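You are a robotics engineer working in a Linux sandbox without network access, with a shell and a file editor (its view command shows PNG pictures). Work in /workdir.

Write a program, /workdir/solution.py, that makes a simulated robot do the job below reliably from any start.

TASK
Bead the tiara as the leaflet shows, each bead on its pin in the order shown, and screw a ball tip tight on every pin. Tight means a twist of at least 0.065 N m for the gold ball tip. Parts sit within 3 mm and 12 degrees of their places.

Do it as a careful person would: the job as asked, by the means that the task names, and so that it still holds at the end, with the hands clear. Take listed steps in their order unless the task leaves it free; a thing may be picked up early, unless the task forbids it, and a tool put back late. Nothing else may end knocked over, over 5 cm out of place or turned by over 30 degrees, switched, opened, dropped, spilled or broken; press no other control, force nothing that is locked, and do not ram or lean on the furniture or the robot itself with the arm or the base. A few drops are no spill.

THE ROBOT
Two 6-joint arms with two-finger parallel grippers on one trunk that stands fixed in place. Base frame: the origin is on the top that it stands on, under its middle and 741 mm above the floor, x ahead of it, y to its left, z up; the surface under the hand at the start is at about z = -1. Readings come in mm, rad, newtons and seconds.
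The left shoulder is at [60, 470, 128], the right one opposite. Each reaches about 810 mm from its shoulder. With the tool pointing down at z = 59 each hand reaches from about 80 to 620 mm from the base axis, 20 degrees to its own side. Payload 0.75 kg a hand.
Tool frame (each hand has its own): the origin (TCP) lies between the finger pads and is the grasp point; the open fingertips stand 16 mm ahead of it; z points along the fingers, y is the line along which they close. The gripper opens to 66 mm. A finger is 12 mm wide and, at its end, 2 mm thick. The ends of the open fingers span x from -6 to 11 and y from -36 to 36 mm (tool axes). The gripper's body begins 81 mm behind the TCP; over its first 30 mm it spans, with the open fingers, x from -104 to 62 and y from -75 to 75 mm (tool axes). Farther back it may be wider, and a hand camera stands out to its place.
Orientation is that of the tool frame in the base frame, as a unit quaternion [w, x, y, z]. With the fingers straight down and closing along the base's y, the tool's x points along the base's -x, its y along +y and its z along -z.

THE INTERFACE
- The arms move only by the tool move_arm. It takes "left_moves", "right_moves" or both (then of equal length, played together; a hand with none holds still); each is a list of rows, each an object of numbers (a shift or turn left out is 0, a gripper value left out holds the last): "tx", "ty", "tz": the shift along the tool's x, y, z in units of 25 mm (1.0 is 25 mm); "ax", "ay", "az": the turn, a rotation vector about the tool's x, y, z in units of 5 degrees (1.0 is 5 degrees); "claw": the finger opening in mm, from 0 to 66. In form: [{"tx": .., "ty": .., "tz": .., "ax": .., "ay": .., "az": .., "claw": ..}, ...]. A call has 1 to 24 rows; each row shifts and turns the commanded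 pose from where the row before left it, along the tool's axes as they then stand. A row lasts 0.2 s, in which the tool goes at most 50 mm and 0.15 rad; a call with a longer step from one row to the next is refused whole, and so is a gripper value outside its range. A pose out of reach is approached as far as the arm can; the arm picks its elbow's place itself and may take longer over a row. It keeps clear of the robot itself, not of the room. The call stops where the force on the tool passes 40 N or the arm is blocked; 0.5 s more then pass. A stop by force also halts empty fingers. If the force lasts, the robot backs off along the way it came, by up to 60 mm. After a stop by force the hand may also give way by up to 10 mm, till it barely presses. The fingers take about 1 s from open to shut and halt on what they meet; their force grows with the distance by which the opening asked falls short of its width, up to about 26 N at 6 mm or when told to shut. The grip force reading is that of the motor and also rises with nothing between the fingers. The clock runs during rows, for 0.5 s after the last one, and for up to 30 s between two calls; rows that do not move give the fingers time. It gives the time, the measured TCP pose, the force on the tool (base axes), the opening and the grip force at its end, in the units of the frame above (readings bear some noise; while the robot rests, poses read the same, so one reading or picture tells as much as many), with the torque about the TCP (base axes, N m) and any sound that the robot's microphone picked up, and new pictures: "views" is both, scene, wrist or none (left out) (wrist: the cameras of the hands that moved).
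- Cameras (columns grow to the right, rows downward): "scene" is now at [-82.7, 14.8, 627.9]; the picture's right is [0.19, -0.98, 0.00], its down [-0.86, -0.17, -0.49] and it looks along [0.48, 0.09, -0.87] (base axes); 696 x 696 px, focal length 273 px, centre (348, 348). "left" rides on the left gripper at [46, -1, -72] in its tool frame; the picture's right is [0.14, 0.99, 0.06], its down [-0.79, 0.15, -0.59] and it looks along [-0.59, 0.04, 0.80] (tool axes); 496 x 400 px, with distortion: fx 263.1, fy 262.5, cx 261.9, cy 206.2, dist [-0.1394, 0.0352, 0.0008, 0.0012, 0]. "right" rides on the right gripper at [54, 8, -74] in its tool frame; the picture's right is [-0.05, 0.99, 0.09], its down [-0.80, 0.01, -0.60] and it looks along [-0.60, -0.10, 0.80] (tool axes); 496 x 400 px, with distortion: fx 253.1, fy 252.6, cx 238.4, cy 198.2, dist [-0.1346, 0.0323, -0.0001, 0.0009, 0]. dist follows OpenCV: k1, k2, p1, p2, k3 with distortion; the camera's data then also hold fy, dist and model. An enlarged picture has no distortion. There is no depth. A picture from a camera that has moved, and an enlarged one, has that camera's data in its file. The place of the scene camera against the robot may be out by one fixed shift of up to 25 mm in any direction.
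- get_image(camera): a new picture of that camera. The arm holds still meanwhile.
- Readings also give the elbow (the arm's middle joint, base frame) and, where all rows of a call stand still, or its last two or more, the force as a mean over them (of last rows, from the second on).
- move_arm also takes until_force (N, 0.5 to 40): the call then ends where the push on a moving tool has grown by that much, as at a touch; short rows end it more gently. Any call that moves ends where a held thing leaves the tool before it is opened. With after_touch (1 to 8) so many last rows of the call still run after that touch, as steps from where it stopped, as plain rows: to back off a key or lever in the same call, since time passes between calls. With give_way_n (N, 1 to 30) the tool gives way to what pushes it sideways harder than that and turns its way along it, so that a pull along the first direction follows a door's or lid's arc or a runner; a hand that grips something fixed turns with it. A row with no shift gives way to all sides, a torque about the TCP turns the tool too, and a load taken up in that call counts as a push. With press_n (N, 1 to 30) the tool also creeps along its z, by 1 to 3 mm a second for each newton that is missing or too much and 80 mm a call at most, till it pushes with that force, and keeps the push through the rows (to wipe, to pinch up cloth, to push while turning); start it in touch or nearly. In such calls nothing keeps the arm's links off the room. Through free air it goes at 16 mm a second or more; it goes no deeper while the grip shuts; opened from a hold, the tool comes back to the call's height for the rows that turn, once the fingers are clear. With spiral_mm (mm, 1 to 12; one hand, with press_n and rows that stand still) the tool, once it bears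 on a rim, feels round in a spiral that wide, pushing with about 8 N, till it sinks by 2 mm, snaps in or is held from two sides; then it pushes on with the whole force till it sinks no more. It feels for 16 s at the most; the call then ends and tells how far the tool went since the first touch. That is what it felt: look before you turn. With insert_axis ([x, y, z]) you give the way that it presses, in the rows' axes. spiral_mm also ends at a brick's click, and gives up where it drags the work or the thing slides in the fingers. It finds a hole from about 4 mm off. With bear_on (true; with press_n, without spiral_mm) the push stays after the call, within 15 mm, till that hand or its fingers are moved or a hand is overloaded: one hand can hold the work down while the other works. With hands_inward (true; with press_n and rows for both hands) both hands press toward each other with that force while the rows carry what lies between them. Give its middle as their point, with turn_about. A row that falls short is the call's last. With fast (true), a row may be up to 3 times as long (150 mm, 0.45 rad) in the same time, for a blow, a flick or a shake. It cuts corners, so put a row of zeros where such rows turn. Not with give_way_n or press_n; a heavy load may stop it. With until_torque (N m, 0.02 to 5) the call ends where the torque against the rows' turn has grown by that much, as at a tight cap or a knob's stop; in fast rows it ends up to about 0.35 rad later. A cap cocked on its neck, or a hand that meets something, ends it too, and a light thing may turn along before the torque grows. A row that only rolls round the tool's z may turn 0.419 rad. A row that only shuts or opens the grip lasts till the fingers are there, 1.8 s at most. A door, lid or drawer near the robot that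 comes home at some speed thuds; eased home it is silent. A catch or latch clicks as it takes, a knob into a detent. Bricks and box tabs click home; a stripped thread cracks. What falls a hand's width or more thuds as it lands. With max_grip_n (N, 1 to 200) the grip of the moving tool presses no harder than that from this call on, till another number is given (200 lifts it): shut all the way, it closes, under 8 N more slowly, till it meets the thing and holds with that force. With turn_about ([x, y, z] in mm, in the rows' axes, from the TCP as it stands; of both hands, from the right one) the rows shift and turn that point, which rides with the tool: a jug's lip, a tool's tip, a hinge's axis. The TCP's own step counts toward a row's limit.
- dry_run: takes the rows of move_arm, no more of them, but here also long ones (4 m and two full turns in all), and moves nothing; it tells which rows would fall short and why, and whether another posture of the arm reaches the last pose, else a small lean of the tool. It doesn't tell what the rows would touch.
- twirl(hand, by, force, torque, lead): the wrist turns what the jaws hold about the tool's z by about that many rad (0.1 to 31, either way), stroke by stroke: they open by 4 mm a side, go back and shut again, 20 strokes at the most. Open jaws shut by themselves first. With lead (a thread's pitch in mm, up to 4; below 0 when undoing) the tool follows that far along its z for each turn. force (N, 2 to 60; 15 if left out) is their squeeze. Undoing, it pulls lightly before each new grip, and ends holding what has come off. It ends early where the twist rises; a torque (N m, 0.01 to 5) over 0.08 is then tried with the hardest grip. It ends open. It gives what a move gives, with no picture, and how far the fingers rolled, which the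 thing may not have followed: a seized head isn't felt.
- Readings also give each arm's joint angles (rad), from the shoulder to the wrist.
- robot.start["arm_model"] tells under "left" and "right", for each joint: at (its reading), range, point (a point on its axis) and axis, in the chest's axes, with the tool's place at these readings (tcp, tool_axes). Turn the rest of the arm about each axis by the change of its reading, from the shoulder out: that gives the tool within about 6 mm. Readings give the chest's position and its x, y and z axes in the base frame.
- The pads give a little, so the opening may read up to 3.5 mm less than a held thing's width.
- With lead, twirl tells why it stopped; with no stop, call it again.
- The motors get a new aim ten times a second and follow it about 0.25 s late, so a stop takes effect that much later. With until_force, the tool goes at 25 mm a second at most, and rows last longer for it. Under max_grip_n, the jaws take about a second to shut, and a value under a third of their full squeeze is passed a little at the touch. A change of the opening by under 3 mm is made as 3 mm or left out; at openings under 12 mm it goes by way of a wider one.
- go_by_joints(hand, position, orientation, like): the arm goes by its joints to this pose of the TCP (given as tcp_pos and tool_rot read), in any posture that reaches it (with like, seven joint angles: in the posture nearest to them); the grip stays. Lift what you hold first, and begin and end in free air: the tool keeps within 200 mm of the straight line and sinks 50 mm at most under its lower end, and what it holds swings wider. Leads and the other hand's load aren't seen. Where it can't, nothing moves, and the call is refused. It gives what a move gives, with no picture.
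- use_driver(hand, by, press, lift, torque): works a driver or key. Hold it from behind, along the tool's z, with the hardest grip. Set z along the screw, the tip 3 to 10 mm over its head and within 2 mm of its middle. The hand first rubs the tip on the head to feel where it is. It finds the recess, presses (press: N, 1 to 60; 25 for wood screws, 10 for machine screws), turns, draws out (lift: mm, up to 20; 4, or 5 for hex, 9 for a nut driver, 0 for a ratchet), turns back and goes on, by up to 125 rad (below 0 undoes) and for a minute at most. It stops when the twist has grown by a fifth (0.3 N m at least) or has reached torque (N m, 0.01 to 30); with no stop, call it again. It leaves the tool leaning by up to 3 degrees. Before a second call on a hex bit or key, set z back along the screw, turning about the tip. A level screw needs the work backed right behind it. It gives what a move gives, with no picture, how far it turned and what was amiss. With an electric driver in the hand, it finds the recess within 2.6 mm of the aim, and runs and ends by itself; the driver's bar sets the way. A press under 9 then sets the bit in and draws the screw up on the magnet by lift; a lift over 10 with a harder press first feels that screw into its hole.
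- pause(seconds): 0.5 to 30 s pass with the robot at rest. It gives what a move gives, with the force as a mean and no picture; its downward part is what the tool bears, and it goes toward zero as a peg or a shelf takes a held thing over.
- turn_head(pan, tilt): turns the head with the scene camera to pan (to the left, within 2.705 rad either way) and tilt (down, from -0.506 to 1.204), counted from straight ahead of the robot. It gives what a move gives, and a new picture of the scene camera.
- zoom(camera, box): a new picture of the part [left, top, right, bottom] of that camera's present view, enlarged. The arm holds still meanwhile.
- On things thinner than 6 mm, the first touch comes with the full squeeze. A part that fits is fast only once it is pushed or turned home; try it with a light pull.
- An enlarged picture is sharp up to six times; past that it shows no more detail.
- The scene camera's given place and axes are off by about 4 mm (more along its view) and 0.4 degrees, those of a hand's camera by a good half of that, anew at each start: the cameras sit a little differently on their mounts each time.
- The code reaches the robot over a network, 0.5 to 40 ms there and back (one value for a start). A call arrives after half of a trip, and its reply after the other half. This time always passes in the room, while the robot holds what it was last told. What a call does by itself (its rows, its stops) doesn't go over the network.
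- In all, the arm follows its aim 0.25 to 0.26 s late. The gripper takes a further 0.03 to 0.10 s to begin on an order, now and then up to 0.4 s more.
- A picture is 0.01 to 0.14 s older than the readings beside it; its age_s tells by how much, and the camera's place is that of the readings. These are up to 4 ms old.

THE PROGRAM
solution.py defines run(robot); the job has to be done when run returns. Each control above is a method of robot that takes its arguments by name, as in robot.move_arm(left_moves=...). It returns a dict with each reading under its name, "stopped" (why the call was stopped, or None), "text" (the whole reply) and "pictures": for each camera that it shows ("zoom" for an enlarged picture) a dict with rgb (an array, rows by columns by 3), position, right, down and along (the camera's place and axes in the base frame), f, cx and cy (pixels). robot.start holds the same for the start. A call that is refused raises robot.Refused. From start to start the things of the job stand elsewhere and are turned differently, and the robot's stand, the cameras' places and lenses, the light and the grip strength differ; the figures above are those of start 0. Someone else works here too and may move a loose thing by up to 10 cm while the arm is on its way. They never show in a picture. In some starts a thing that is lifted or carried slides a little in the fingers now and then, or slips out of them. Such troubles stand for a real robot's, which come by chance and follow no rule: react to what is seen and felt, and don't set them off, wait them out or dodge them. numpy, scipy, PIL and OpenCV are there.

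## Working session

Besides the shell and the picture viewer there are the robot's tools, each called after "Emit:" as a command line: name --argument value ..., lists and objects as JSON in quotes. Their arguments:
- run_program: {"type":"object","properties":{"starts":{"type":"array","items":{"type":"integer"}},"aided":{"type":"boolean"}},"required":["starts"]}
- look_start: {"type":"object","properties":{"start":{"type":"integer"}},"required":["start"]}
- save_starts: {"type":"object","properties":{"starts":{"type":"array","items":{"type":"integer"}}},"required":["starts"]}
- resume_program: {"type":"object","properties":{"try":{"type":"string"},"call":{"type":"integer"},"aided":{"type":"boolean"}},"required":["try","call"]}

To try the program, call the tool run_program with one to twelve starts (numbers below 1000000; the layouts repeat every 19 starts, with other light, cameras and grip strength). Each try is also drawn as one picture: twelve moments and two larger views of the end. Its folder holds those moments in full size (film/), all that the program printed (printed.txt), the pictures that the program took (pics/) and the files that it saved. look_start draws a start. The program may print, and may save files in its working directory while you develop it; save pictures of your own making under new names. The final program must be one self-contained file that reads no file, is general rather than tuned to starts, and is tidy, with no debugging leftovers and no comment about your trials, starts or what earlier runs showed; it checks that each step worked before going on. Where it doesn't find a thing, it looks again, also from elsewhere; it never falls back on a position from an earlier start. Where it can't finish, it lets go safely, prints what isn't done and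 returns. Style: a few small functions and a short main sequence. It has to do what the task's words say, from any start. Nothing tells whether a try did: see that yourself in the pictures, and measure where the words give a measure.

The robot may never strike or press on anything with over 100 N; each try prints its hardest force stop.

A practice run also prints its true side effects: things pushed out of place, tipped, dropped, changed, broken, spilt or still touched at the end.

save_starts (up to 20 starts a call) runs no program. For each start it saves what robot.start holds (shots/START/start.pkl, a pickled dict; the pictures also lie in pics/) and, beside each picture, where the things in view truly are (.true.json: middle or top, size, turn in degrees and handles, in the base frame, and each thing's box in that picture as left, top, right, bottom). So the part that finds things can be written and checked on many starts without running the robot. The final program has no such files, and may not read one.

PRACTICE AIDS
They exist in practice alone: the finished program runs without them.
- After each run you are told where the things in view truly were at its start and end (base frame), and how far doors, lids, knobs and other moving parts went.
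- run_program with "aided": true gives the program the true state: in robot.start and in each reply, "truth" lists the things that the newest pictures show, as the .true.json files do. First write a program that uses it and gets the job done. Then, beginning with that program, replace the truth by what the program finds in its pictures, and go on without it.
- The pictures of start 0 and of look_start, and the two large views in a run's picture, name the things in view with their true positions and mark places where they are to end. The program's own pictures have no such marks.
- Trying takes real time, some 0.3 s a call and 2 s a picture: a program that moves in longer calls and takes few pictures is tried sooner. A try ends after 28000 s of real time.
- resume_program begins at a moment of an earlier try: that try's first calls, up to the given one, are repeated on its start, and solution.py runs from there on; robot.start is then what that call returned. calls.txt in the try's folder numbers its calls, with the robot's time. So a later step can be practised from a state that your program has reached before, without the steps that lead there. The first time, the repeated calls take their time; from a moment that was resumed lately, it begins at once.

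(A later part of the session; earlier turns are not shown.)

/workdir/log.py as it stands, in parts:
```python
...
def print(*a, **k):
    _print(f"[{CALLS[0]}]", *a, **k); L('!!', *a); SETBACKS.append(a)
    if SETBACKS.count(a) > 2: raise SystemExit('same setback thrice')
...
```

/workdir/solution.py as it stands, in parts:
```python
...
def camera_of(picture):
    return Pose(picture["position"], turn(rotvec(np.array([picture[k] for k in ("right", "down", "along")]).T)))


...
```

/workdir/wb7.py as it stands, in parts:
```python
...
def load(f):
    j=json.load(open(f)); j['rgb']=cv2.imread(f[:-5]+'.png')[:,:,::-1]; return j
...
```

Emit:
run_program --starts '[76160,76180,76200,76240,76260,76300,76320,76340,76360,76000]'

```text
start 76160: the program ran to its end; ended at 1464 s after 993 calls; force stops 0; side effects: none; picture: runs/068_start76160/film.png
truly, at the start (base frame, mm): large purple bead middle [404.0, 148.0, 18.0], turned -79.0 degrees; white bead middle [265.0, 270.0, 15.0], turned -173.0 degrees; red bead middle [386.0, 266.0, 17.0], turned -151.0 degrees; long blue bead middle [230.0, -3.0, 16.0], turned -139.0 degrees; red bead middle [363.0, 166.0, 17.0], turned 159.0 degrees; white bead middle [186.0, 286.0, 15.0], turned 15.0 degrees; red bead middle [212.0, -169.0, 17.0], turned 157.0 degrees; white bead middle [389.0, -220.0, 15.0], turned -42.0 degrees; long blue bead middle [203.0, 80.0, 16.0], turned 135.0 degrees; long blue bead middle [156.0, -104.0, 4.0], turned 8.0 degrees; gold ball tip middle [236.0, -105.0, 16.0], turned -169.0 degrees; gold ball tip middle [410.0, -189.0, 16.0], turned -135.0 degrees; gold ball tip middle [186.0, -36.0, 16.0], turned 90.0 degrees; gold ball tip middle [403.0, 92.0, 16.0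], turned -174.0 degrees; gold ball tip middle [366.0, 221.0, 16.0], turned -49.0 degrees; tiara band middle [305.0, 33.0, 54.0], turned -90.0 degrees
truly, at the end (base frame, mm): large purple bead middle [253.0, 39.0, 37.0], turned -115.0 degrees; white bead middle [253.0, 39.0, 53.0], turned 122.0 degrees; red bead middle [267.0, 77.0, 35.0], turned 55.0 degrees; long blue bead middle [253.0, 39.0, 85.0], turned 161.0 degrees; red bead middle [253.0, 39.0, 67.0], turned 64.0 degrees; red bead middle [262.0, 0.0, 35.0], turned -161.0 degrees; white bead middle [262.0, 0.0, 50.0], turned -2.0 degrees; long blue bead middle [299.0, 99.0, 37.0], turned 122.0 degrees; long blue bead middle [291.0, -26.0, 37.0], turned 138.0 degrees; gold ball tip middle [262.0, 1.0, 64.0], turned 37.0 degrees; gold ball tip middle [291.0, -26.0, 54.0], turned -171.0 degrees; gold ball tip middle [253.0, 39.0, 102.0], turned 137.0 degrees; gold ball tip middle [299.0, 99.0, 54.0], turned 84.0 degrees; gold ball tip middle [267.0, 76.0, 64.0], turned 69.0 degrees; green bead middle [223.0, 269.0, 17.0], turned -90.0 degrees; yellow bead middle [280.0, -199.0, 15.0], turned -90.0 degrees
The tiara is finished.

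start 76180: the program ran to its end; ended at 1430 s after 955 calls; force stops 0; side effects: none; picture: runs/068_start76180/film.png
truly, at the start (base frame, mm): large purple bead middle [158.0, -33.0, 15.0], turned 158.0 degrees; white bead middle [342.0, 71.0, 12.0], turned -37.0 degrees; red bead middle [344.0, -186.0, 13.0], turned -175.0 degrees; long blue bead middle [144.0, -167.0, 12.0], turned 173.0 degrees; red bead middle [275.0, 46.0, 13.0], turned -91.0 degrees; white bead middle [365.0, -122.0, 12.0], turned 41.0 degrees; red bead middle [273.0, -321.0, 13.0], turned -84.0 degrees; white bead middle [308.0, 37.0, 12.0], turned -63.0 degrees; long blue bead middle [336.0, -307.0, 12.0], turned 124.0 degrees; long blue bead middle [395.0, 81.0, 12.0], turned -154.0 degrees; gold ball tip middle [280.0, -163.0, 13.0], turned 28.0 degrees; gold ball tip middle [298.0, -261.0, 13.0], turned -137.0 degrees; gold ball tip middle [197.0, -37.0, 13.0], turned 10.0 degrees; gold ball tip middle [319.0, 88.0, 13.0], turned -127.0 degrees; gold ball tip middle [136.0, 143.0, 2.0], turned -62.0 degrees; yellow bead middle [241.0, -307.0, 12.0], turned -93.0 degrees
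truly, at the end (base frame, mm): large purple bead middle [222.0, -60.0, 34.0], turned -129.0 degrees; red bead middle [222.0, -61.0, 66.0], turned -122.0 degrees; long blue bead middle [222.0, -61.0, 84.0], turned 100.0 degrees; red bead middle [236.0, -23.0, 33.0], turned -153.0 degrees; white bead middle [230.0, -101.0, 48.0], turned 80.0 degrees; red bead middle [230.0, -101.0, 33.0], turned 50.0 degrees; white bead middle [222.0, -60.0, 51.0], turned -50.0 degrees; long blue bead middle [260.0, -128.0, 34.0], turned 140.0 degrees; long blue bead middle [270.0, 1.0, 34.0], turned -6.0 degrees; gold ball tip middle [260.0, -128.0, 52.0], turned -127.0 degrees; gold ball tip middle [230.0, -100.0, 62.0], turned 104.0 degrees; gold ball tip middle [221.0, -61.0, 101.0], turned 7.0 degrees; gold ball tip middle [270.0, 1.0, 52.0], turned -179.0 degrees; gold ball tip middle [236.0, -23.0, 62.0], turned -21.0 degrees; yellow bead middle [237.0, -304.0, 12.0], turned -93.0 degrees; green bead middle [203.0, 181.0, 13.0], turned -93.0 degrees
The tiara is finished.

start 76200: the program ran to its end; ended at 1328 s after 837 calls; force stops 0; side effects: none; picture: runs/068_start76200/film.png
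truly, at the start (base frame, mm): large purple bead middle [412.0, -115.0, 10.0], turned 171.0 degrees; white bead middle [83.0, 73.0, -3.0], turned -150.0 degrees; red bead middle [323.0, -276.0, -2.0], turned -173.0 degrees; long blue bead middle [251.0, 100.0, 7.0], turned -5.0 degrees; red bead middle [280.0, -247.0, 8.0], turned 80.0 degrees; white bead middle [391.0, 121.0, 7.0], turned 101.0 degrees; red bead middle [418.0, -212.0, 8.0], turned -111.0 degrees; white bead middle [187.0, -25.0, 7.0], turned 130.0 degrees; long blue bead middle [353.0, -133.0, 7.0], turned 160.0 degrees; long blue bead middle [381.0, 213.0, 7.0], turned -41.0 degrees; gold ball tip middle [246.0, 293.0, -2.0], turned -33.0 degrees; gold ball tip middle [411.0, -67.0, 8.0], turned 84.0 degrees; gold ball tip middle [207.0, -43.0, 8.0], turned -37.0 degrees; gold ball tip middle [207.0, 82.0, 8.0], turned 107.0 degrees; gold ball tip middle [311.0, 305.0, -2.0], turned 78.0 degrees; tiara band middle [304.0, 4.0, 44.0], turned -84.0 degrees
truly, at the end (base frame, mm): large purple bead middle [254.0, 7.0, 28.0], turned 165.0 degrees; white bead middle [263.0, 44.0, 40.0], turned -66.0 degrees; red bead middle [267.0, -29.0, 27.0], turned 14.0 degrees; long blue bead middle [255.0, 7.0, 74.0], turned -73.0 degrees; red bead middle [255.0, 7.0, 57.0], turned 108.0 degrees; white bead middle [255.0, 8.0, 43.0], turned 32.0 degrees; red bead middle [264.0, 44.0, 27.0], turned 106.0 degrees; long blue bead middle [297.0, -51.0, 28.0], turned -46.0 degrees; long blue bead middle [292.0, 69.0, 28.0], turned -18.0 degrees; gold ball tip middle [264.0, 44.0, 54.0], turned -20.0 degrees; gold ball tip middle [267.0, -29.0, 54.0], turned -166.0 degrees; gold ball tip middle [297.0, -51.0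, 44.0], turned 138.0 degrees; gold ball tip middle [254.0, 7.0, 90.0], turned -176.0 degrees; gold ball tip middle [292.0, 69.0, 44.0], turned -117.0 degrees; green bead middle [203.0, 223.0, 8.0], turned -84.0 degrees; yellow bead middle [304.0, -218.0, 7.0], turned -84.0 degrees
The tiara is finished.

start 76240: the program ran to its end; ended at 1421 s after 938 calls; force stops 0; side effects: none; picture: runs/068_start76240/film.png
truly, at the start (base frame, mm): large purple bead middle [219.0, -119.0, 12.0], turned 79.0 degrees; white bead middle [348.0, -97.0, 9.0], turned 161.0 degrees; red bead middle [363.0, -11.0, 10.0], turned -112.0 degrees; long blue bead middle [195.0, -141.0, 9.0], turned -115.0 degrees; red bead middle [270.0, 293.0, 10.0], turned -169.0 degrees; white bead middle [201.0, 106.0, 9.0], turned 138.0 degrees; red bead middle [386.0, 205.0, 10.0], turned -98.0 degrees; white bead middle [177.0, 4.0, 9.0], turned 108.0 degrees; long blue bead middle [34.0, -120.0, -1.0], turned -156.0 degrees; long blue bead middle [363.0, 277.0, 9.0], turned 7.0 degrees; gold ball tip middle [363.0, 143.0, 10.0], turned 52.0 degrees; gold ball tip middle [129.0, -74.0, -1.0], turned -114.0 degrees; gold ball tip middle [122.0, 209.0, 0.0], turned 99.0 degrees; gold ball tip middle [138.0, 40.0, 0.0], turned -20.0 degrees; gold ball tip middle [395.0, 168.0, 0.0], turned -38.0 degrees; tiara band middle [285.0, 45.0, 46.0], turned -89.0 degrees
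truly, at the end (base frame, mm): large purple bead middle [235.0, 53.0, 29.0], turned 98.0 degrees; red bead middle [244.0, 17.0, 28.0], turned -132.0 degrees; long blue bead middle [271.0, -7.0, 30.0], turned -30.0 degrees; red bead middle [247.0, 88.0, 28.0], turned -175.0 degrees; white bead middle [246.0, 88.0, 42.0], turned 54.0 degrees; red bead middle [234.0, 53.0, 58.0], turned -91.0 degrees; white bead middle [234.0, 53.0, 44.0], turned 145.0 degrees; long blue bead middle [233.0, 53.0, 74.0], turned 72.0 degrees; long blue bead middle [276.0, 110.0, 30.0], turned 64.0 degrees; gold ball tip middle [234.0, 53.0, 90.0], turned 97.0 degrees; gold ball tip middle [243.0, 17.0, 55.0], turned 170.0 degrees; gold ball tip middle [246.0, 88.0, 55.0], turned -7.0 degrees; gold ball tip middle [271.0, -7.0, 46.0], turned -8.0 degrees; gold ball tip middle [276.0, 111.0, 46.0], turned 112.0 degrees; green bead middle [202.0, 269.0, 10.0], turned -89.0 degrees; yellow bead middle [265.0, -171.0, 9.0], turned -89.0 degrees
The tiara is finished.

start 76260: the program ran to its end; ended at 1500 s after 922 calls; force stops 0; side effects: none; picture: runs/068_start76260/film.png
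truly, at the start (base frame, mm): large purple bead middle [159.0, 233.0, 12.0], turned 23.0 degrees; white bead middle [67.0, 196.0, 9.0], turned 158.0 degrees; red bead middle [124.0, 181.0, 11.0], turned -102.0 degrees; long blue bead middle [129.0, 29.0, 10.0], turned 52.0 degrees; red bead middle [96.0, 61.0, 11.0], turned -36.0 degrees; white bead middle [269.0, -179.0, 9.0], turned -100.0 degrees; red bead middle [239.0, -123.0, 11.0], turned 21.0 degrees; white bead middle [247.0, 204.0, 9.0], turned 177.0 degrees; long blue bead middle [47.0, 240.0, -1.0], turned -134.0 degrees; long blue bead middle [219.0, 403.0, -2.0], turned 46.0 degrees; gold ball tip middle [336.0, 366.0, -1.0], turned -90.0 degrees; gold ball tip middle [307.0, -67.0, 10.0], turned 147.0 degrees; gold ball tip middle [45.0, 289.0, -1.0], turned -103.0 degrees; gold ball tip middle [116.0, -167.0, 10.0], turned 138.0 degrees; gold ball tip middle [153.0, 381.0, -1.0], turned -31.0 degrees; green bead middle [103.0, 321.0, 11.0], turned -87.0 degrees
truly, at the end (base frame, mm): large purple bead middle [143.0, 95.0, 31.0], turned 2.0 degrees; white bead middle [144.0, 94.0, 47.0], turned 166.0 degrees; red bead middle [155.0, 132.0, 30.0], turned 175.0 degrees; long blue bead middle [185.0, 31.0, 31.0], turned -159.0 degrees; red bead middle [143.0, 94.0, 62.0], turned -120.0 degrees; red bead middle [154.0, 56.0, 30.0], turned 34.0 degrees; white bead middle [156.0, 132.0, 44.0], turned 112.0 degrees; long blue bead middle [143.0, 94.0, 79.0], turned -14.0 degrees; long blue bead middle [187.0, 157.0, 31.0], turned 135.0 degrees; gold ball tip middle [187.0, 157.0, 48.0], turned 29.0 degrees; gold ball tip middle [185.0, 31.0, 48.0], turned -26.0 degrees; gold ball tip middle [144.0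, 94.0, 96.0], turned -112.0 degrees; gold ball tip middle [155.0, 56.0, 58.0], turned 15.0 degrees; gold ball tip middle [156.0, 132.0, 58.0], turned -105.0 degrees; green bead middle [102.0, 323.0, 11.0], turned -87.0 degrees; tiara band middle [195.0, 94.0, 48.0], turned -91.0 degrees
The tiara is finished.

start 76300: the program ran to its end; ended at 1273 s after 825 calls; force stops 0; side effects: none; picture: runs/068_start76300/film.png
truly, at the start (base frame, mm): large purple bead middle [300.0, 117.0, 12.0], turned -117.0 degrees; white bead middle [379.0, -61.0, 9.0], turned -101.0 degrees; red bead middle [221.0, -8.0, 11.0], turned -170.0 degrees; long blue bead middle [152.0, 102.0, -2.0], turned -140.0 degrees; red bead middle [179.0, -196.0, -1.0], turned 73.0 degrees; white bead middle [173.0, -118.0, -2.0], turned 65.0 degrees; red bead middle [198.0, 176.0, 11.0], turned 128.0 degrees; white bead middle [413.0, 143.0, 9.0], turned 153.0 degrees; long blue bead middle [146.0, 132.0, -2.0], turned 16.0 degrees; long blue bead middle [231.0, 89.0, 10.0], turned 13.0 degrees; gold ball tip middle [398.0, -130.0, 10.0], turned 7.0 degrees; gold ball tip middle [180.0, -51.0, -1.0], turned 32.0 degrees; gold ball tip middle [420.0, 97.0, 10.0], turned 176.0 degrees; gold ball tip middle [291.0, -261.0, 10.0], turned -122.0 degrees; gold ball tip middle [402.0, -174.0, 10.0], turned 87.0 degrees; tiara band middle [320.0, 20.0, 50.0], turned -86.0 degrees
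truly, at the end (base frame, mm): large purple bead middle [266.0, 20.0, 32.0], turned -119.0 degrees; white bead middle [266.0, 20.0, 48.0], turned -117.0 degrees; red bead middle [266.0, 20.0, 63.0], turned -98.0 degrees; long blue bead middle [266.0, 20.0, 81.0], turned -153.0 degrees; red bead middle [278.0, -20.0, 30.0], turned -176.0 degrees; white bead middle [278.0, -19.0, 45.0], turned 95.0 degrees; red bead middle [277.0, 58.0, 30.0], turned 110.0 degrees; white bead middle [278.0, 59.0, 45.0], turned 120.0 degrees; long blue bead middle [309.0, 85.0, 32.0], turned -72.0 degrees; long blue bead middle [310.0, -44.0, 32.0], turned 126.0 degrees; gold ball tip middle [266.0, 20.0, 99.0], turned -105.0 degrees; gold ball tip middle [309.0, 85.0, 49.0], turned -145.0 degrees; gold ball tip middle [277.0, 59.0, 60.0], turned -174.0 degrees; gold ball tip middle [278.0, -19.0, 60.0], turned 78.0 degrees; gold ball tip middle [310.0, -45.0, 49.0], turned -51.0 degrees; green bead middle [219.0, 255.0, 11.0], turned -86.0 degrees
The tiara is finished.

start 76320: the program ran to its end; ended at 1226 s after 828 calls; force stops 0; side effects: none; picture: runs/068_start76320/film.png
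truly, at the start (base frame, mm): large purple bead middle [144.0, 102.0, 7.0], turned -9.0 degrees; white bead middle [375.0, -272.0, 15.0], turned 119.0 degrees; red bead middle [383.0, 121.0, 16.0], turned -57.0 degrees; long blue bead middle [400.0, 215.0, 15.0], turned -175.0 degrees; red bead middle [205.0, -282.0, 16.0], turned -116.0 degrees; white bead middle [412.0, 165.0, 15.0], turned 161.0 degrees; red bead middle [152.0, -157.0, 6.0], turned 51.0 degrees; white bead middle [389.0, -183.0, 15.0], turned 85.0 degrees; long blue bead middle [404.0, -93.0, 15.0], turned -177.0 degrees; long blue bead middle [206.0, -116.0, 15.0], turned 106.0 degrees; gold ball tip middle [222.0, -7.0, 16.0], turned -56.0 degrees; gold ball tip middle [208.0, 16.0, 16.0], turned 46.0 degrees; gold ball tip middle [270.0, 207.0, 16.0], turned -50.0 degrees; gold ball tip middle [316.0, -252.0, 16.0], turned 104.0 degrees; gold ball tip middle [195.0, -193.0, 16.0], turned -75.0 degrees; tiara band middle [305.0, -33.0, 53.0], turned -90.0 degrees
truly, at the end (base frame, mm): large purple bead middle [254.0, -25.0, 36.0], turned -89.0 degrees; white bead middle [262.0, -63.0, 49.0], turned -145.0 degrees; red bead middle [267.0, 10.0, 35.0], turned -148.0 degrees; long blue bead middle [298.0, 32.0, 36.0], turned -16.0 degrees; red bead middle [262.0, -64.0, 35.0], turned -62.0 degrees; white bead middle [267.0, 10.0, 49.0], turned 111.0 degrees; red bead middle [253.0, -25.0, 66.0], turned 119.0 degrees; white bead middle [253.0, -25.0, 52.0], turned 124.0 degrees; long blue bead middle [253.0, -25.0, 82.0], turned -26.0 degrees; long blue bead middle [291.0, -89.0, 36.0], turned 1.0 degrees; gold ball tip middle [254.0, -26.0, 99.0], turned -108.0 degrees; gold ball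 tip middle [298.0, 32.0, 53.0], turned -47.0 degrees; gold ball tip middle [267.0, 10.0, 62.0], turned 61.0 degrees; gold ball tip middle [263.0, -63.0, 62.0], turned 32.0 degrees; gold ball tip middle [291.0, -89.0, 53.0], turned -51.0 degrees; green bead middle [223.0, 197.0, 16.0], turned -90.0 degrees
The tiara is finished.

start 76340: the program ran to its end; ended at 1341 s after 873 calls; force stops 0; side effects: none; picture: runs/068_start76340/film.png
truly, at the start (base frame, mm): large purple bead middle [237.0, -307.0, 18.0], turned 19.0 degrees; white bead middle [212.0, 197.0, 14.0], turned -161.0 degrees; red bead middle [285.0, 76.0, 16.0], turned 153.0 degrees; long blue bead middle [405.0, -101.0, 15.0], turned -168.0 degrees; red bead middle [395.0, 240.0, 16.0], turned -55.0 degrees; white bead middle [197.0, -88.0, 14.0], turned 36.0 degrees; red bead middle [378.0, 81.0, 16.0], turned 176.0 degrees; white bead middle [451.0, 209.0, 14.0], turned -172.0 degrees; long blue bead middle [240.0, -38.0, 15.0], turned -141.0 degrees; long blue bead middle [368.0, 196.0, 15.0], turned 122.0 degrees; gold ball tip middle [188.0, 50.0, 16.0], turned -121.0 degrees; gold ball tip middle [352.0, 127.0, 16.0], turned 23.0 degrees; gold ball tip middle [314.0, 245.0, 16.0], turned 93.0 degrees; gold ball tip middle [245.0, -114.0, 16.0], turned -5.0 degrees; gold ball tip middle [283.0, 267.0, 16.0], turned 81.0 degrees; green bead middle [249.0, 228.0, 16.0], turned -95.0 degrees
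truly, at the end (base frame, mm): large purple bead middle [259.0, -29.0, 38.0], turned 43.0 degrees; white bead middle [259.0, -28.0, 55.0], turned -141.0 degrees; red bead middle [266.0, -71.0, 36.0], turned 145.0 degrees; long blue bead middle [294.0, -102.0, 38.0], turned 99.0 degrees; red bead middle [277.0, 11.0, 36.0], turned 136.0 degrees; white bead middle [266.0, -71.0, 52.0], turned 135.0 degrees; red bead middle [259.0, -28.0, 71.0], turned 138.0 degrees; white bead middle [277.0, 11.0, 52.0], turned 139.0 degrees; long blue bead middle [259.0, -29.0, 90.0], turned 156.0 degrees; long blue bead middle [313.0, 33.0, 38.0], turned 19.0 degrees; gold ball tip middle [294.0, -102.0, 57.0], turned -28.0 degrees; gold ball tip middle [258.0, -28.0, 108.0], turned -172.0 degrees; gold ball tip middle [277.0, 11.0, 67.0], turned 113.0 degrees; gold ball tip middle [265.0, -71.0, 67.0], turned 134.0 degrees; gold ball tip middle [314.0, 33.0, 57.0], turned 167.0 degrees; yellow bead middle [268.0, -288.0, 14.0], turned -95.0 degrees
The tiara is finished.

start 76360: the program ran to its end; ended at 1450 s after 973 calls; force stops 0; side effects: none; picture: runs/068_start76360/film.png
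truly, at the start (base frame, mm): large purple bead middle [313.0, -108.0, 12.0], turned -162.0 degrees; white bead middle [319.0, 8.0, 9.0], turned 166.0 degrees; red bead middle [60.0, -157.0, 0.0], turned -146.0 degrees; long blue bead middle [245.0, 276.0, 9.0], turned -131.0 degrees; red bead middle [106.0, 225.0, 10.0], turned 41.0 degrees; white bead middle [313.0, -24.0, 9.0], turned 17.0 degrees; red bead middle [183.0, 198.0, 10.0], turned -149.0 degrees; white bead middle [76.0, 129.0, -2.0], turned -45.0 degrees; long blue bead middle [147.0, 244.0, 9.0], turned -47.0 degrees; long blue bead middle [172.0, 376.0, -1.0], turned -180.0 degrees; gold ball tip middle [58.0, 88.0, -1.0], turned 88.0 degrees; gold ball tip middle [84.0, -85.0, 0.0], turned 129.0 degrees; gold ball tip middle [247.0, -92.0, 10.0], turned -123.0 degrees; gold ball tip middle [228.0, -49.0, 10.0], turned 29.0 degrees; gold ball tip middle [220.0, -206.0, 10.0], turned -172.0 degrees; tiara band middle [221.0, 54.0, 47.0], turned -89.0 degrees
truly, at the end (base frame, mm): large purple bead middle [167.0, 61.0, 30.0], turned -120.0 degrees; red bead middle [177.0, 24.0, 29.0], turned -104.0 degrees; long blue bead middle [168.0, 61.0, 76.0], turned -104.0 degrees; red bead middle [179.0, 98.0, 29.0], turned 85.0 degrees; white bead middle [178.0, 24.0, 42.0], turned -25.0 degrees; red bead middle [168.0, 61.0, 59.0], turned -161.0 degrees; white bead middle [167.0, 61.0, 45.0], turned 62.0 degrees; long blue bead middle [207.0, 0.0, 30.0], turned -174.0 degrees; long blue bead middle [209.0, 120.0, 30.0], turned 9.0 degrees; gold ball tip middle [179.0, 97.0, 56.0], turned 141.0 degrees; gold ball tip middle [167.0, 61.0, 92.0], turned 101.0 degrees; gold ball tip middle [207.0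, 0.0, 46.0], turned 125.0 degrees; gold ball tip middle [209.0, 120.0, 46.0], turned -69.0 degrees; gold ball tip middle [178.0, 24.0, 56.0], turned -10.0 degrees; green bead middle [134.0, 283.0, 10.0], turned -89.0 degrees; yellow bead middle [199.0, -167.0, 9.0], turned -89.0 degrees
The tiara is finished.

start 76000: the program ran to its end; ended at 1548 s after 997 calls; force stops 0; side effects: none; picture: runs/068_start76000/film.png
truly, at the start (base frame, mm): large purple bead middle [419.0, -142.0, 20.0], turned -102.0 degrees; white bead middle [57.0, 62.0, 6.0], turned 97.0 degrees; red bead middle [259.0, -202.0, 18.0], turned -107.0 degrees; long blue bead middle [401.0, 284.0, 17.0], turned -77.0 degrees; red bead middle [230.0, 42.0, 18.0], turned -126.0 degrees; white bead middle [327.0, 133.0, 17.0], turned -171.0 degrees; red bead middle [298.0, -212.0, 18.0], turned -147.0 degrees; white bead middle [205.0, 304.0, 17.0], turned -139.0 degrees; long blue bead middle [207.0, -105.0, 5.0], turned -49.0 degrees; long blue bead middle [182.0, 106.0, 6.0], turned -7.0 degrees; gold ball tip middle [304.0, -175.0, 18.0], turned -179.0 degrees; gold ball tip middle [466.0, -72.0, 18.0], turned 76.0 degrees; gold ball tip middle [417.0, -26.0, 18.0], turned -106.0 degrees; gold ball tip middle [463.0, -128.0, 18.0], turned 53.0 degrees; gold ball tip middle [432.0, 249.0, 18.0], turned -116.0 degrees; yellow bead middle [341.0, -196.0, 17.0], turned -84.0 degrees
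truly, at the end (base frame, mm): large purple bead middle [287.0, 38.0, 39.0], turned 173.0 degrees; white bead middle [286.0, 38.0, 55.0], turned -47.0 degrees; red bead middle [286.0, 38.0, 70.0], turned 132.0 degrees; long blue bead middle [326.0, 103.0, 39.0], turned -139.0 degrees; red bead middle [296.0, 77.0, 37.0], turned -87.0 degrees; white bead middle [300.0, -1.0, 52.0], turned -153.0 degrees; red bead middle [301.0, 0.0, 37.0], turned 10.0 degrees; white bead middle [297.0, 77.0, 52.0], turned 168.0 degrees; long blue bead middle [333.0, -24.0, 39.0], turned -114.0 degrees; long blue bead middle [287.0, 38.0, 87.0], turned 55.0 degrees; gold ball tip middle [300.0, 0.0, 66.0], turned -167.0 degrees; gold ball tip middle [286.0, 38.0, 105.0], turned -150.0 degrees; gold ball tip middle [327.0, 104.0, 56.0], turned 36.0 degrees; gold ball tip middle [333.0, -24.0, 56.0], turned 50.0 degrees; gold ball tip middle [296.0, 77.0, 66.0], turned -60.0 degrees; green bead middle [233.0, 269.0, 18.0], turned -85.0 degrees
The tiara is finished.
```

```bash
cd /workdir && cp solution.py old/final5.py && ls runs/068_start76160 runs/068_start76160/film && python3 -c "
from PIL import Image
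im=Image.open('runs/068_start76160/film.png');print(im.size)
import glob
for f in sorted(glob.glob('runs/068_start76160/film/*.png')): print(f, Image.open(f).size)
"; for d in runs/068_start*; do echo $d; cat $d/printed.txt; done; tail -5 runs/068_start76160/calls.txt | cut -c1-300; cat cm.py
```

```text
runs/068_start76160:
calls.txt
film
film.png
pics
printed.txt
solution.py

runs/068_start76160/film:
00_0s.png
01_37s.png
02_101s.png
03_155s.png
04_221s.png
05_351s.png
06_486s.png
07_751s.png
08_880s.png
09_1029s.png
10_1272s.png
11_1464s.png
(1280, 1000)
runs/068_start76160/film/00_0s.png (640, 400)
runs/068_start76160/film/01_37s.png (640, 400)
runs/068_start76160/film/02_101s.png (640, 400)
runs/068_start76160/film/03_155s.png (640, 400)
runs/068_start76160/film/04_221s.png (640, 400)
runs/068_start76160/film/05_351s.png (640, 400)
runs/068_start76160/film/06_486s.png (640, 400)
runs/068_start76160/film/07_751s.png (640, 400)
runs/068_start76160/film/08_880s.png (640, 400)
runs/068_start76160/film/09_1029s.png (640, 400)
runs/068_start76160/film/10_1272s.png (640, 400)
runs/068_start76160/film/11_1464s.png (640, 400)
runs/068_start76000
The tiara is finished.
runs/068_start76160
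The tiara is finished.
runs/068_start76180
The tiara is finished.
runs/068_start76200
The tiara is finished.
runs/068_start76240
The tiara is finished.
runs/068_start76260
The tiara is finished.
runs/068_start76300
The tiara is finished.
runs/068_start76320
The tiara is finished.
runs/068_start76340
The tiara is finished.
runs/068_start76360
The tiara is finished.
989 1454.7 s move_arm
990 1455.6 s move_arm
991 1457.0 s move_arm
992 1462.4 s move_arm
993 1464.1 s move_arm
import sys,cv2,numpy as np
def mont(files,out,w=6,size=(248,200),crop=None):
    ims=[]
    for f in files:
        im=cv2.imread(f)
        if crop: im=crop(f,im)
        im=cv2.resize(im,size,interpolation=cv2.INTER_CUBIC); cv2.putText(im,f.split('start')[1].replace('/pics','').replace('_zoom.png','')[:12],(3,14),0,.45,(0,255,255),1); ims.append(im)
    while len(ims)%w: ims.append(ims[0]*0)
    cv2.imwrite(out,np.vstack([np.hstack(ims[i:i+w]) for i in range(0,len(ims),w)]))
if __name__=='__main__':
    import glob
    fs=sorted(glob.glob(f'runs/{sys.argv[1]}/pics/*.png'),key=lambda f:int(f.split('/')[-1].split('_')[0]))
    fs=[f for f in fs if int(sys.argv[2])<=int(f.split('/')[-1].split('_')[0])<=int(sys.argv[3])]
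    print(len(fs)); mont(fs,'pics/a.png')
```

View /workdir/runs/068_start76160/film.png

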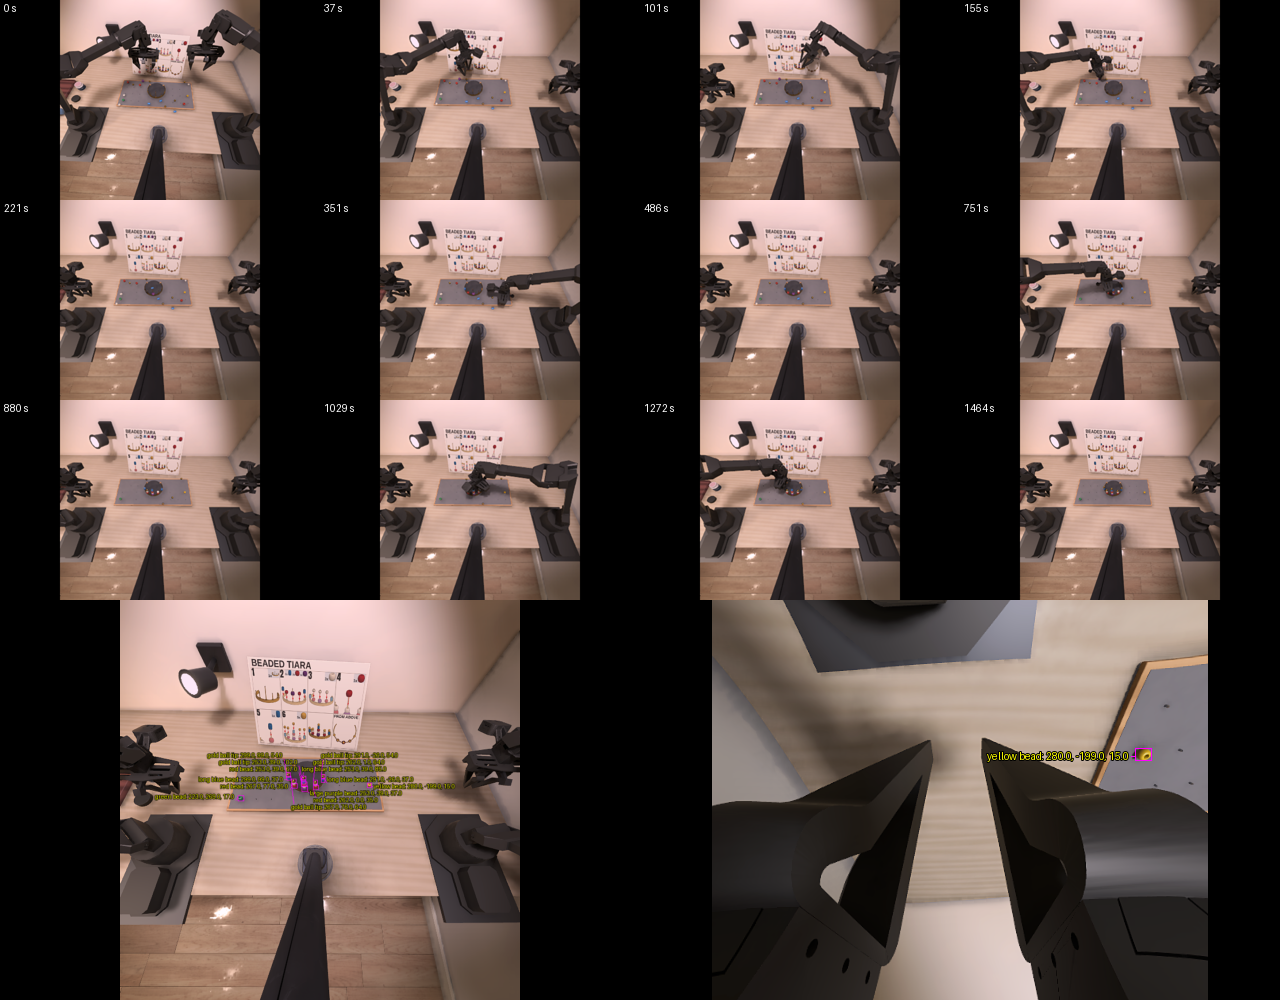

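```bash
cd /workdir && ls runs/068_start76160/pics | tail -6 && cat runs/068_start76160/pics/$(ls runs/068_start76160/pics | grep json | tail -1) | head -c 700; echo; cat > vw.py <<'E'
import glob,json,cv2,numpy as np
T={76160:(267,77,50),76180:(236,-23,48),76200:(267,-29,40),76240:(244,17,42),76260:(154,56,44),76360:(179,98,42)}
rows=[]
for s,p in T.items():
    fs=sorted(glob.glob(f'runs/068_start{s}/pics/*.png'),key=lambda f:int(f.split('/')[-1].split('_')[0]))
    got=[]
    for f in fs:
        j=json.load(open(f[:-4]+'.json'))
        d=np.array(p)-j['position']; z=d@j['along']
        if z<10 or z>260: continue
        u=j['cx']+j['f']*(d@j['right'])/z; v=j['cy']+j['f']*(d@j['down'])/z
        im=cv2.imread(f); h,w=im.shape[:2]
        if .1*w<u<.9*w and .1*h<v<.95*h: got.append((f,im))
    ims=[]
    for f,im in got[-9::2]:
        im=cv2.resize(im,(300,240)); cv2.putText(im,f'{s} '+f.split('/')[-1][:4],(3,14),0,.5,(0,255,255),1); ims.append(im)
    while len(ims)<5: ims.append(np.zeros((240,300,3),np.uint8))
    rows.append(np.hstack(ims))
cv2.imwrite('pics/white.png',np.vstack(rows))
E
python3 vw.py; sed -n 1300,1528p solution.py
```

```text
981_zoom.json
981_zoom.png
989_zoom.json
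989_zoom.png
997_zoom.json
997_zoom.png
{"position": [300.8, 56.4, 186.3], "right": [0.4776, -0.8782, 0.0239], "down": [-0.695, -0.361, 0.6219], "along": [-0.5375, -0.3136, -0.7828], "f": 822.4, "cx": 303.9, "cy": 334.0, "age_s": 0.029}
            set_down(cell, arm)
            part = locate(cell, kind, cell.bench.loose[-1].pose.p)
    raise Setback(f"the {kind.name} cannot be brought to the {pin.name} pin")


def engagement(cell, arm, pin):
    """How far a pin's end has gone into the held part."""
    return cell.tiara.end(pin)[2] + arm.held.kind.height / 2 - arm.tool(arm.held.pose.p)[2]


def take_aim(cell, arm, pin):
    """Hover over a pin and see just where its end and the held part are; gives the angle that the hand is free to roll."""
    tiara, held, kind = cell.tiara, arm.held, arm.held.kind
    for _ in range(4):
        (R, arc), axis, end = mounting(cell, arm, pin, held) or (None, None), held.pose.axis, tiara.end(pin)
        if R is None:
            raise Setback(f"the {kind.name} is held badly for the {pin.name} pin")
        cell.go(arm, Pose(end + UP * (kind.height / 2 + STANDOFF) - R @ held.pose.p, R))
        view = arm.look(end + UP * 4, 45 if kind.is_bead else 24)
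        follow_held(arm, view)
        band_seen, bead_seen = kind.is_bead and follow_tiara(cell, view), follow_bead(cell, arm, pin, view)
        if not (band_seen or bead_seen):
            raise Setback(f"the {pin.name} pin is not where it was")
        thread_seen = bead_seen and follow_thread(cell, pin, view)
        if (kind.is_bead or thread_seen) and angle(axis, held.pose.axis) < 0.12 and length(tiara.end(pin) - end) < 5:
            return arc
    raise Setback(f"the end of the {pin.name} pin is not seen well")


def enter(cell, arm, pin, nudge, depth):
    """Lower the held part onto the end of a pin; gives the tool's pose for the moment they meet."""
    held = arm.held
    R = turn(np.cross(arm.tool.R @ held.pose.axis, UP)) @ arm.tool.R
    meeting = Pose(cell.tiara.end(pin) + UP * held.kind.height / 2 + nudge * unit(np.cross(R[:, 1], UP)) - R @ held.pose.p, R)
    for _ in range(3):
        for height in (10, 5.5, 3.5, 2):
            arm.glide(meeting.moved(UP * height))
        if length((arm.tool.p - meeting.p)[:2]) < 1.7:
            break
    arm.glide(meeting.moved(UP * -depth), touching=True)
    return meeting


def slide_home(cell, arm, pin, meeting):
    """Lower a bead down its pin as far as it goes freely; tells whether the pin is well inside it."""
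    kind = arm.held.kind
    way = cell.tiara.end(pin)[2] + kind.height / 2 - cell.tiara.seat(pin, len(pin.stack), kind)[2] - 1.5
    for asked, further in ((5.5, 10), (10, 16), (16, way)):
        if asked < way and engagement(cell, arm, pin) > asked - 3.5:
            arm.glide(meeting.moved(UP * -min(further, way)), touching=True)
    return engagement(cell, arm, pin) > 8


def sight_gap(cell, arm, pin):
    """By how many mm, across and down the picture, the held ball tip looks to be off its place over the last bead."""
    view, seat = arm.look(cell.tiara.end(pin), 24), cell.tiara.seat(pin, len(pin.stack) - 1)
    follow_held(arm, view)
    tip = arm.tool(arm.held.pose.p)
    lift = tip - cell.tiara.seat(pin, len(pin.stack), arm.held.kind)
    pose, _ = best(pin.stack[-1].fit(view, Pose(start), [2] * 3, 0.02) for start in (seat, seat + lift))
    return (view.project(seat + lift) - view.project(pose.p)) / view.px_per_mm(seat)


def start_thread(cell, arm, pin, arc):
    """Give a ball tip its first turn and try it with a light pull, in doubt with a longer one; tells whether it stayed on and was let go."""
    stroke, _ = arm.roll(min(arc, 1.3), until_torque=TIGHT)
    down, pressed = arm.tool, sight_gap(cell, arm, pin)
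    for pull, give in ((6, 2.2), (12, 3.0)):
        arm.glide(down.moved(UP * pull - 1.2 * down.R[:, 0]))
        pulled = sight_gap(cell, arm, pin)
        if length(pulled) < 3.3 and length(pulled - pressed) < give:
            arm.glide(down, touching=True)
            arm.grip(span(arm.held.kind))
            arm.roll(-stroke)
            return True
    return False


def mount(cell, arm, pin):
    """Put the held part on a pin and let it go."""
    kind, taken = arm.held.kind, arm.held.pose.p
    for nudge, depth in ((0, 5.5), (0, 7), (-1.2, 7), (1.2, 7)):
        arc = take_aim(cell, arm, pin)
        meeting = enter(cell, arm, pin, nudge, depth)
        if slide_home(cell, arm, pin, meeting) if kind.is_bead else start_thread(cell, arm, pin, arc):
            arm.grip(span(kind))
            arm.held = None
            pin.stack.append(kind)
            return
        arm.rise(engagement(cell, arm, pin) + 12)
        if not kind.is_bead and length(arm.held.pose.p - taken) > 3:
            raise Setback("the ball tip has shifted in the fingers")
    raise Setback(f"the {kind.name} does not go onto the {pin.name} pin")


def sight_top(cell, arm, pin):
    return top_in(arm.look(cell.tiara.seat(pin, len(pin.stack) - 1), 22), cell, arm, pin, 7)


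def is_on(cell, pin):
    """Whether the uppermost part that is thought to be on a pin is seen there from one of two sides."""
    seat = cell.tiara.seat(pin, len(pin.stack) - 1)
    return any(sight_top(cell, arm, pin) is not None for arm in circle(cell, seat, pin, 2))


def straddle(cell, arm, pin, R):
    """Centre the open fingers on the ball tip of a pin."""
    tiara, place = cell.tiara, len(pin.stack) - 1
    seen = sight_top(cell, arm, pin)
    if seen is None:
        raise Setback(f"the ball tip is not seen on the {pin.name} pin")
    tiara.pull(pin, seen)
    goal = Pose(tiara.seat(pin, place) - R @ SCREW_GRIP, R)
    for _ in range(3):
        if length((goal.p - arm.tool.p) @ R / [1.0, 1.5, 1.1]) > 1 or angle(R[:, 0], arm.tool.R[:, 0]) > 0.1:
            arm.glide(goal)


def twist_tip(cell, arm, pin, R, arc, torque):
    """Give the ball tip of a pin one stroke and come back with open fingers; tells whether it withstood the torque."""
    kind = pin.stack[-1]
    straddle(cell, arm, pin, R)
    arm.grip(0)
    if arm.opening < 2 * kind.radius - 5:
        raise Setback(f"no ball tip is felt on the {pin.name} pin")
    stroke, stopped = arm.roll(arc, until_torque=torque)
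    withstood = stopped and abs(arm.opening - 2 * kind.radius + 1) < 2.5
    if withstood:
        stroke += arm.roll(min(RECOIL, arc - stroke))[0]
    arm.grip(span(kind))
    arm.roll(-stroke)
    pin.sunk = min(pin.sunk + PITCH * stroke / (2 * np.pi), THREAD_RUN)
    return withstood


def tighten(cell, pin):
    """Screw the ball tip of a pin down to its seat, and go on in short strokes till it has withstood the full twist thrice."""
    kind, seat = pin.stack[-1], cell.tiara.seat(pin, len(pin.stack) - 1)
    ways = [(cost + length(arm.tool.p - seat) / 150, arm, R, arc) for arm in cell.arms for cost, R, arc in strokes(cell, arm, pin, seat, kind)[:1]]
    if not ways:
        raise Setback(f"no hand can turn the ball tip of the {pin.name} pin")
    (_, arm, R, arc), stops = min(ways, key=first), 0
    if length(arm.tool.p - seat) > 18:
        cell.go(arm, Pose(seat + UP * HOVER - R @ SCREW_GRIP, R), span(kind))
        straddle(cell, arm, pin, R)
    if not any(twist_tip(cell, arm, pin, R, arc, SNUG) for _ in range(4 + int(9 * np.pi / arc))):
        raise Setback(f"the ball tip of the {pin.name} pin does not come to its seat")
    pin.sunk = THREAD_RUN
    for _ in range(10):
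        stops += twist_tip(cell, arm, pin, R, min(arc, 0.95), TIGHT)
        if stops == 3:
            return
    raise Setback(f"the ball tip of the {pin.name} pin does not get tight")


def withdraw(cell, arm):
    """Lift a hand straight up till it is clear of the floor and of any pin under it."""
    at = arm.tool.p
    tops = [end[2] + 30 for end in map(cell.tiara.end, cell.tiara.pins) if length((end - at)[:2]) < 25]
    height = max([cell.bench.floor(at)[2] + 35, *tops]) - at[2]
    if height > 3:
        arm.rise(height)


# ---------------------------------------------------------------- the job

STEPS = [("centre", "purple bead"), ("left outer", "blue bead"), ("left inner", "red bead"), ("right inner", "red bead"), ("right outer", "blue bead"),
         ("right inner", "white bead"), ("centre", "white bead"), ("left inner", "white bead"), ("centre", "red bead"), ("centre", "blue bead"),
         ("left inner", "ball tip"), ("right inner", "ball tip"), ("right outer", "ball tip"), ("left outer", "ball tip"), ("centre", "ball tip")]


def let_go(cell):
    """Get both hands empty and clear of the work."""
    for arm in cell.arms:
        if arm.held and arm.opening < 2 * arm.held.kind.radius - 5:
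            arm.held = None
        if not arm.held and arm.opening < 20:
            arm.grip(23)
        withdraw(cell, arm)
        if arm.held:
            set_down(cell, arm)
    cell.park(cell.arms)


def finish(cell, pin):
    """Check the bead just put on a pin, or tighten its ball tip; then lift the hand clear."""
    arm = min(cell.arms, key=lambda arm: length(arm.tool.p - cell.tiara.end(pin)))
    if not pin.stack[-1].is_bead:
        tighten(cell, pin)
    elif sight_top(cell, arm, pin) is None:
        raise Setback(f"the {pin.stack[-1].name} is not seen on the {pin.name} pin")
    for arm in cell.arms:
        withdraw(cell, arm)


def do_step(cell, pin, kind):
    """Put a part on a pin for good; after a setback, look afresh and try again."""
    below, offered, cell.bench.shunned = list(pin.stack), False, []
    for attempt in range(8):
        try:
            if attempt:
                let_go(cell)
                pin.stack = below + [kind] * offered
                cell.survey()
            if not (offered and is_on(cell, pin)):
                pin.stack, pin.sunk = list(below), 0.0
                arm, offered = fetch(cell, kind, pin), True
                mount(cell, arm, pin)
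            return finish(cell, pin)
        except (Setback, cell.robot.Refused) as setback:
            print(f"{kind.name} for the {pin.name} pin: {setback}")
    raise Setback("it was tried too often")


def run(robot):
    cell, left = Cell(robot), list(STEPS)
    try:
        cell.get_ready()
        while left:
            name, kind = left[0]
            do_step(cell, next(pin for pin in cell.tiara.pins if pin.name == name), cell.kinds[kind])
            left.pop(0)
    except (Setback, robot.Refused) as setback:
        print(f"Stopped: {setback}")
    try:
        let_go(cell)
    except (Setback, robot.Refused) as setback:
        print(f"The hands are not put away: {setback}")
    print("Not done: " + ", ".join(f"{kind} on the {name} pin" for name, kind in left) if left else "The tiara is finished.")
```

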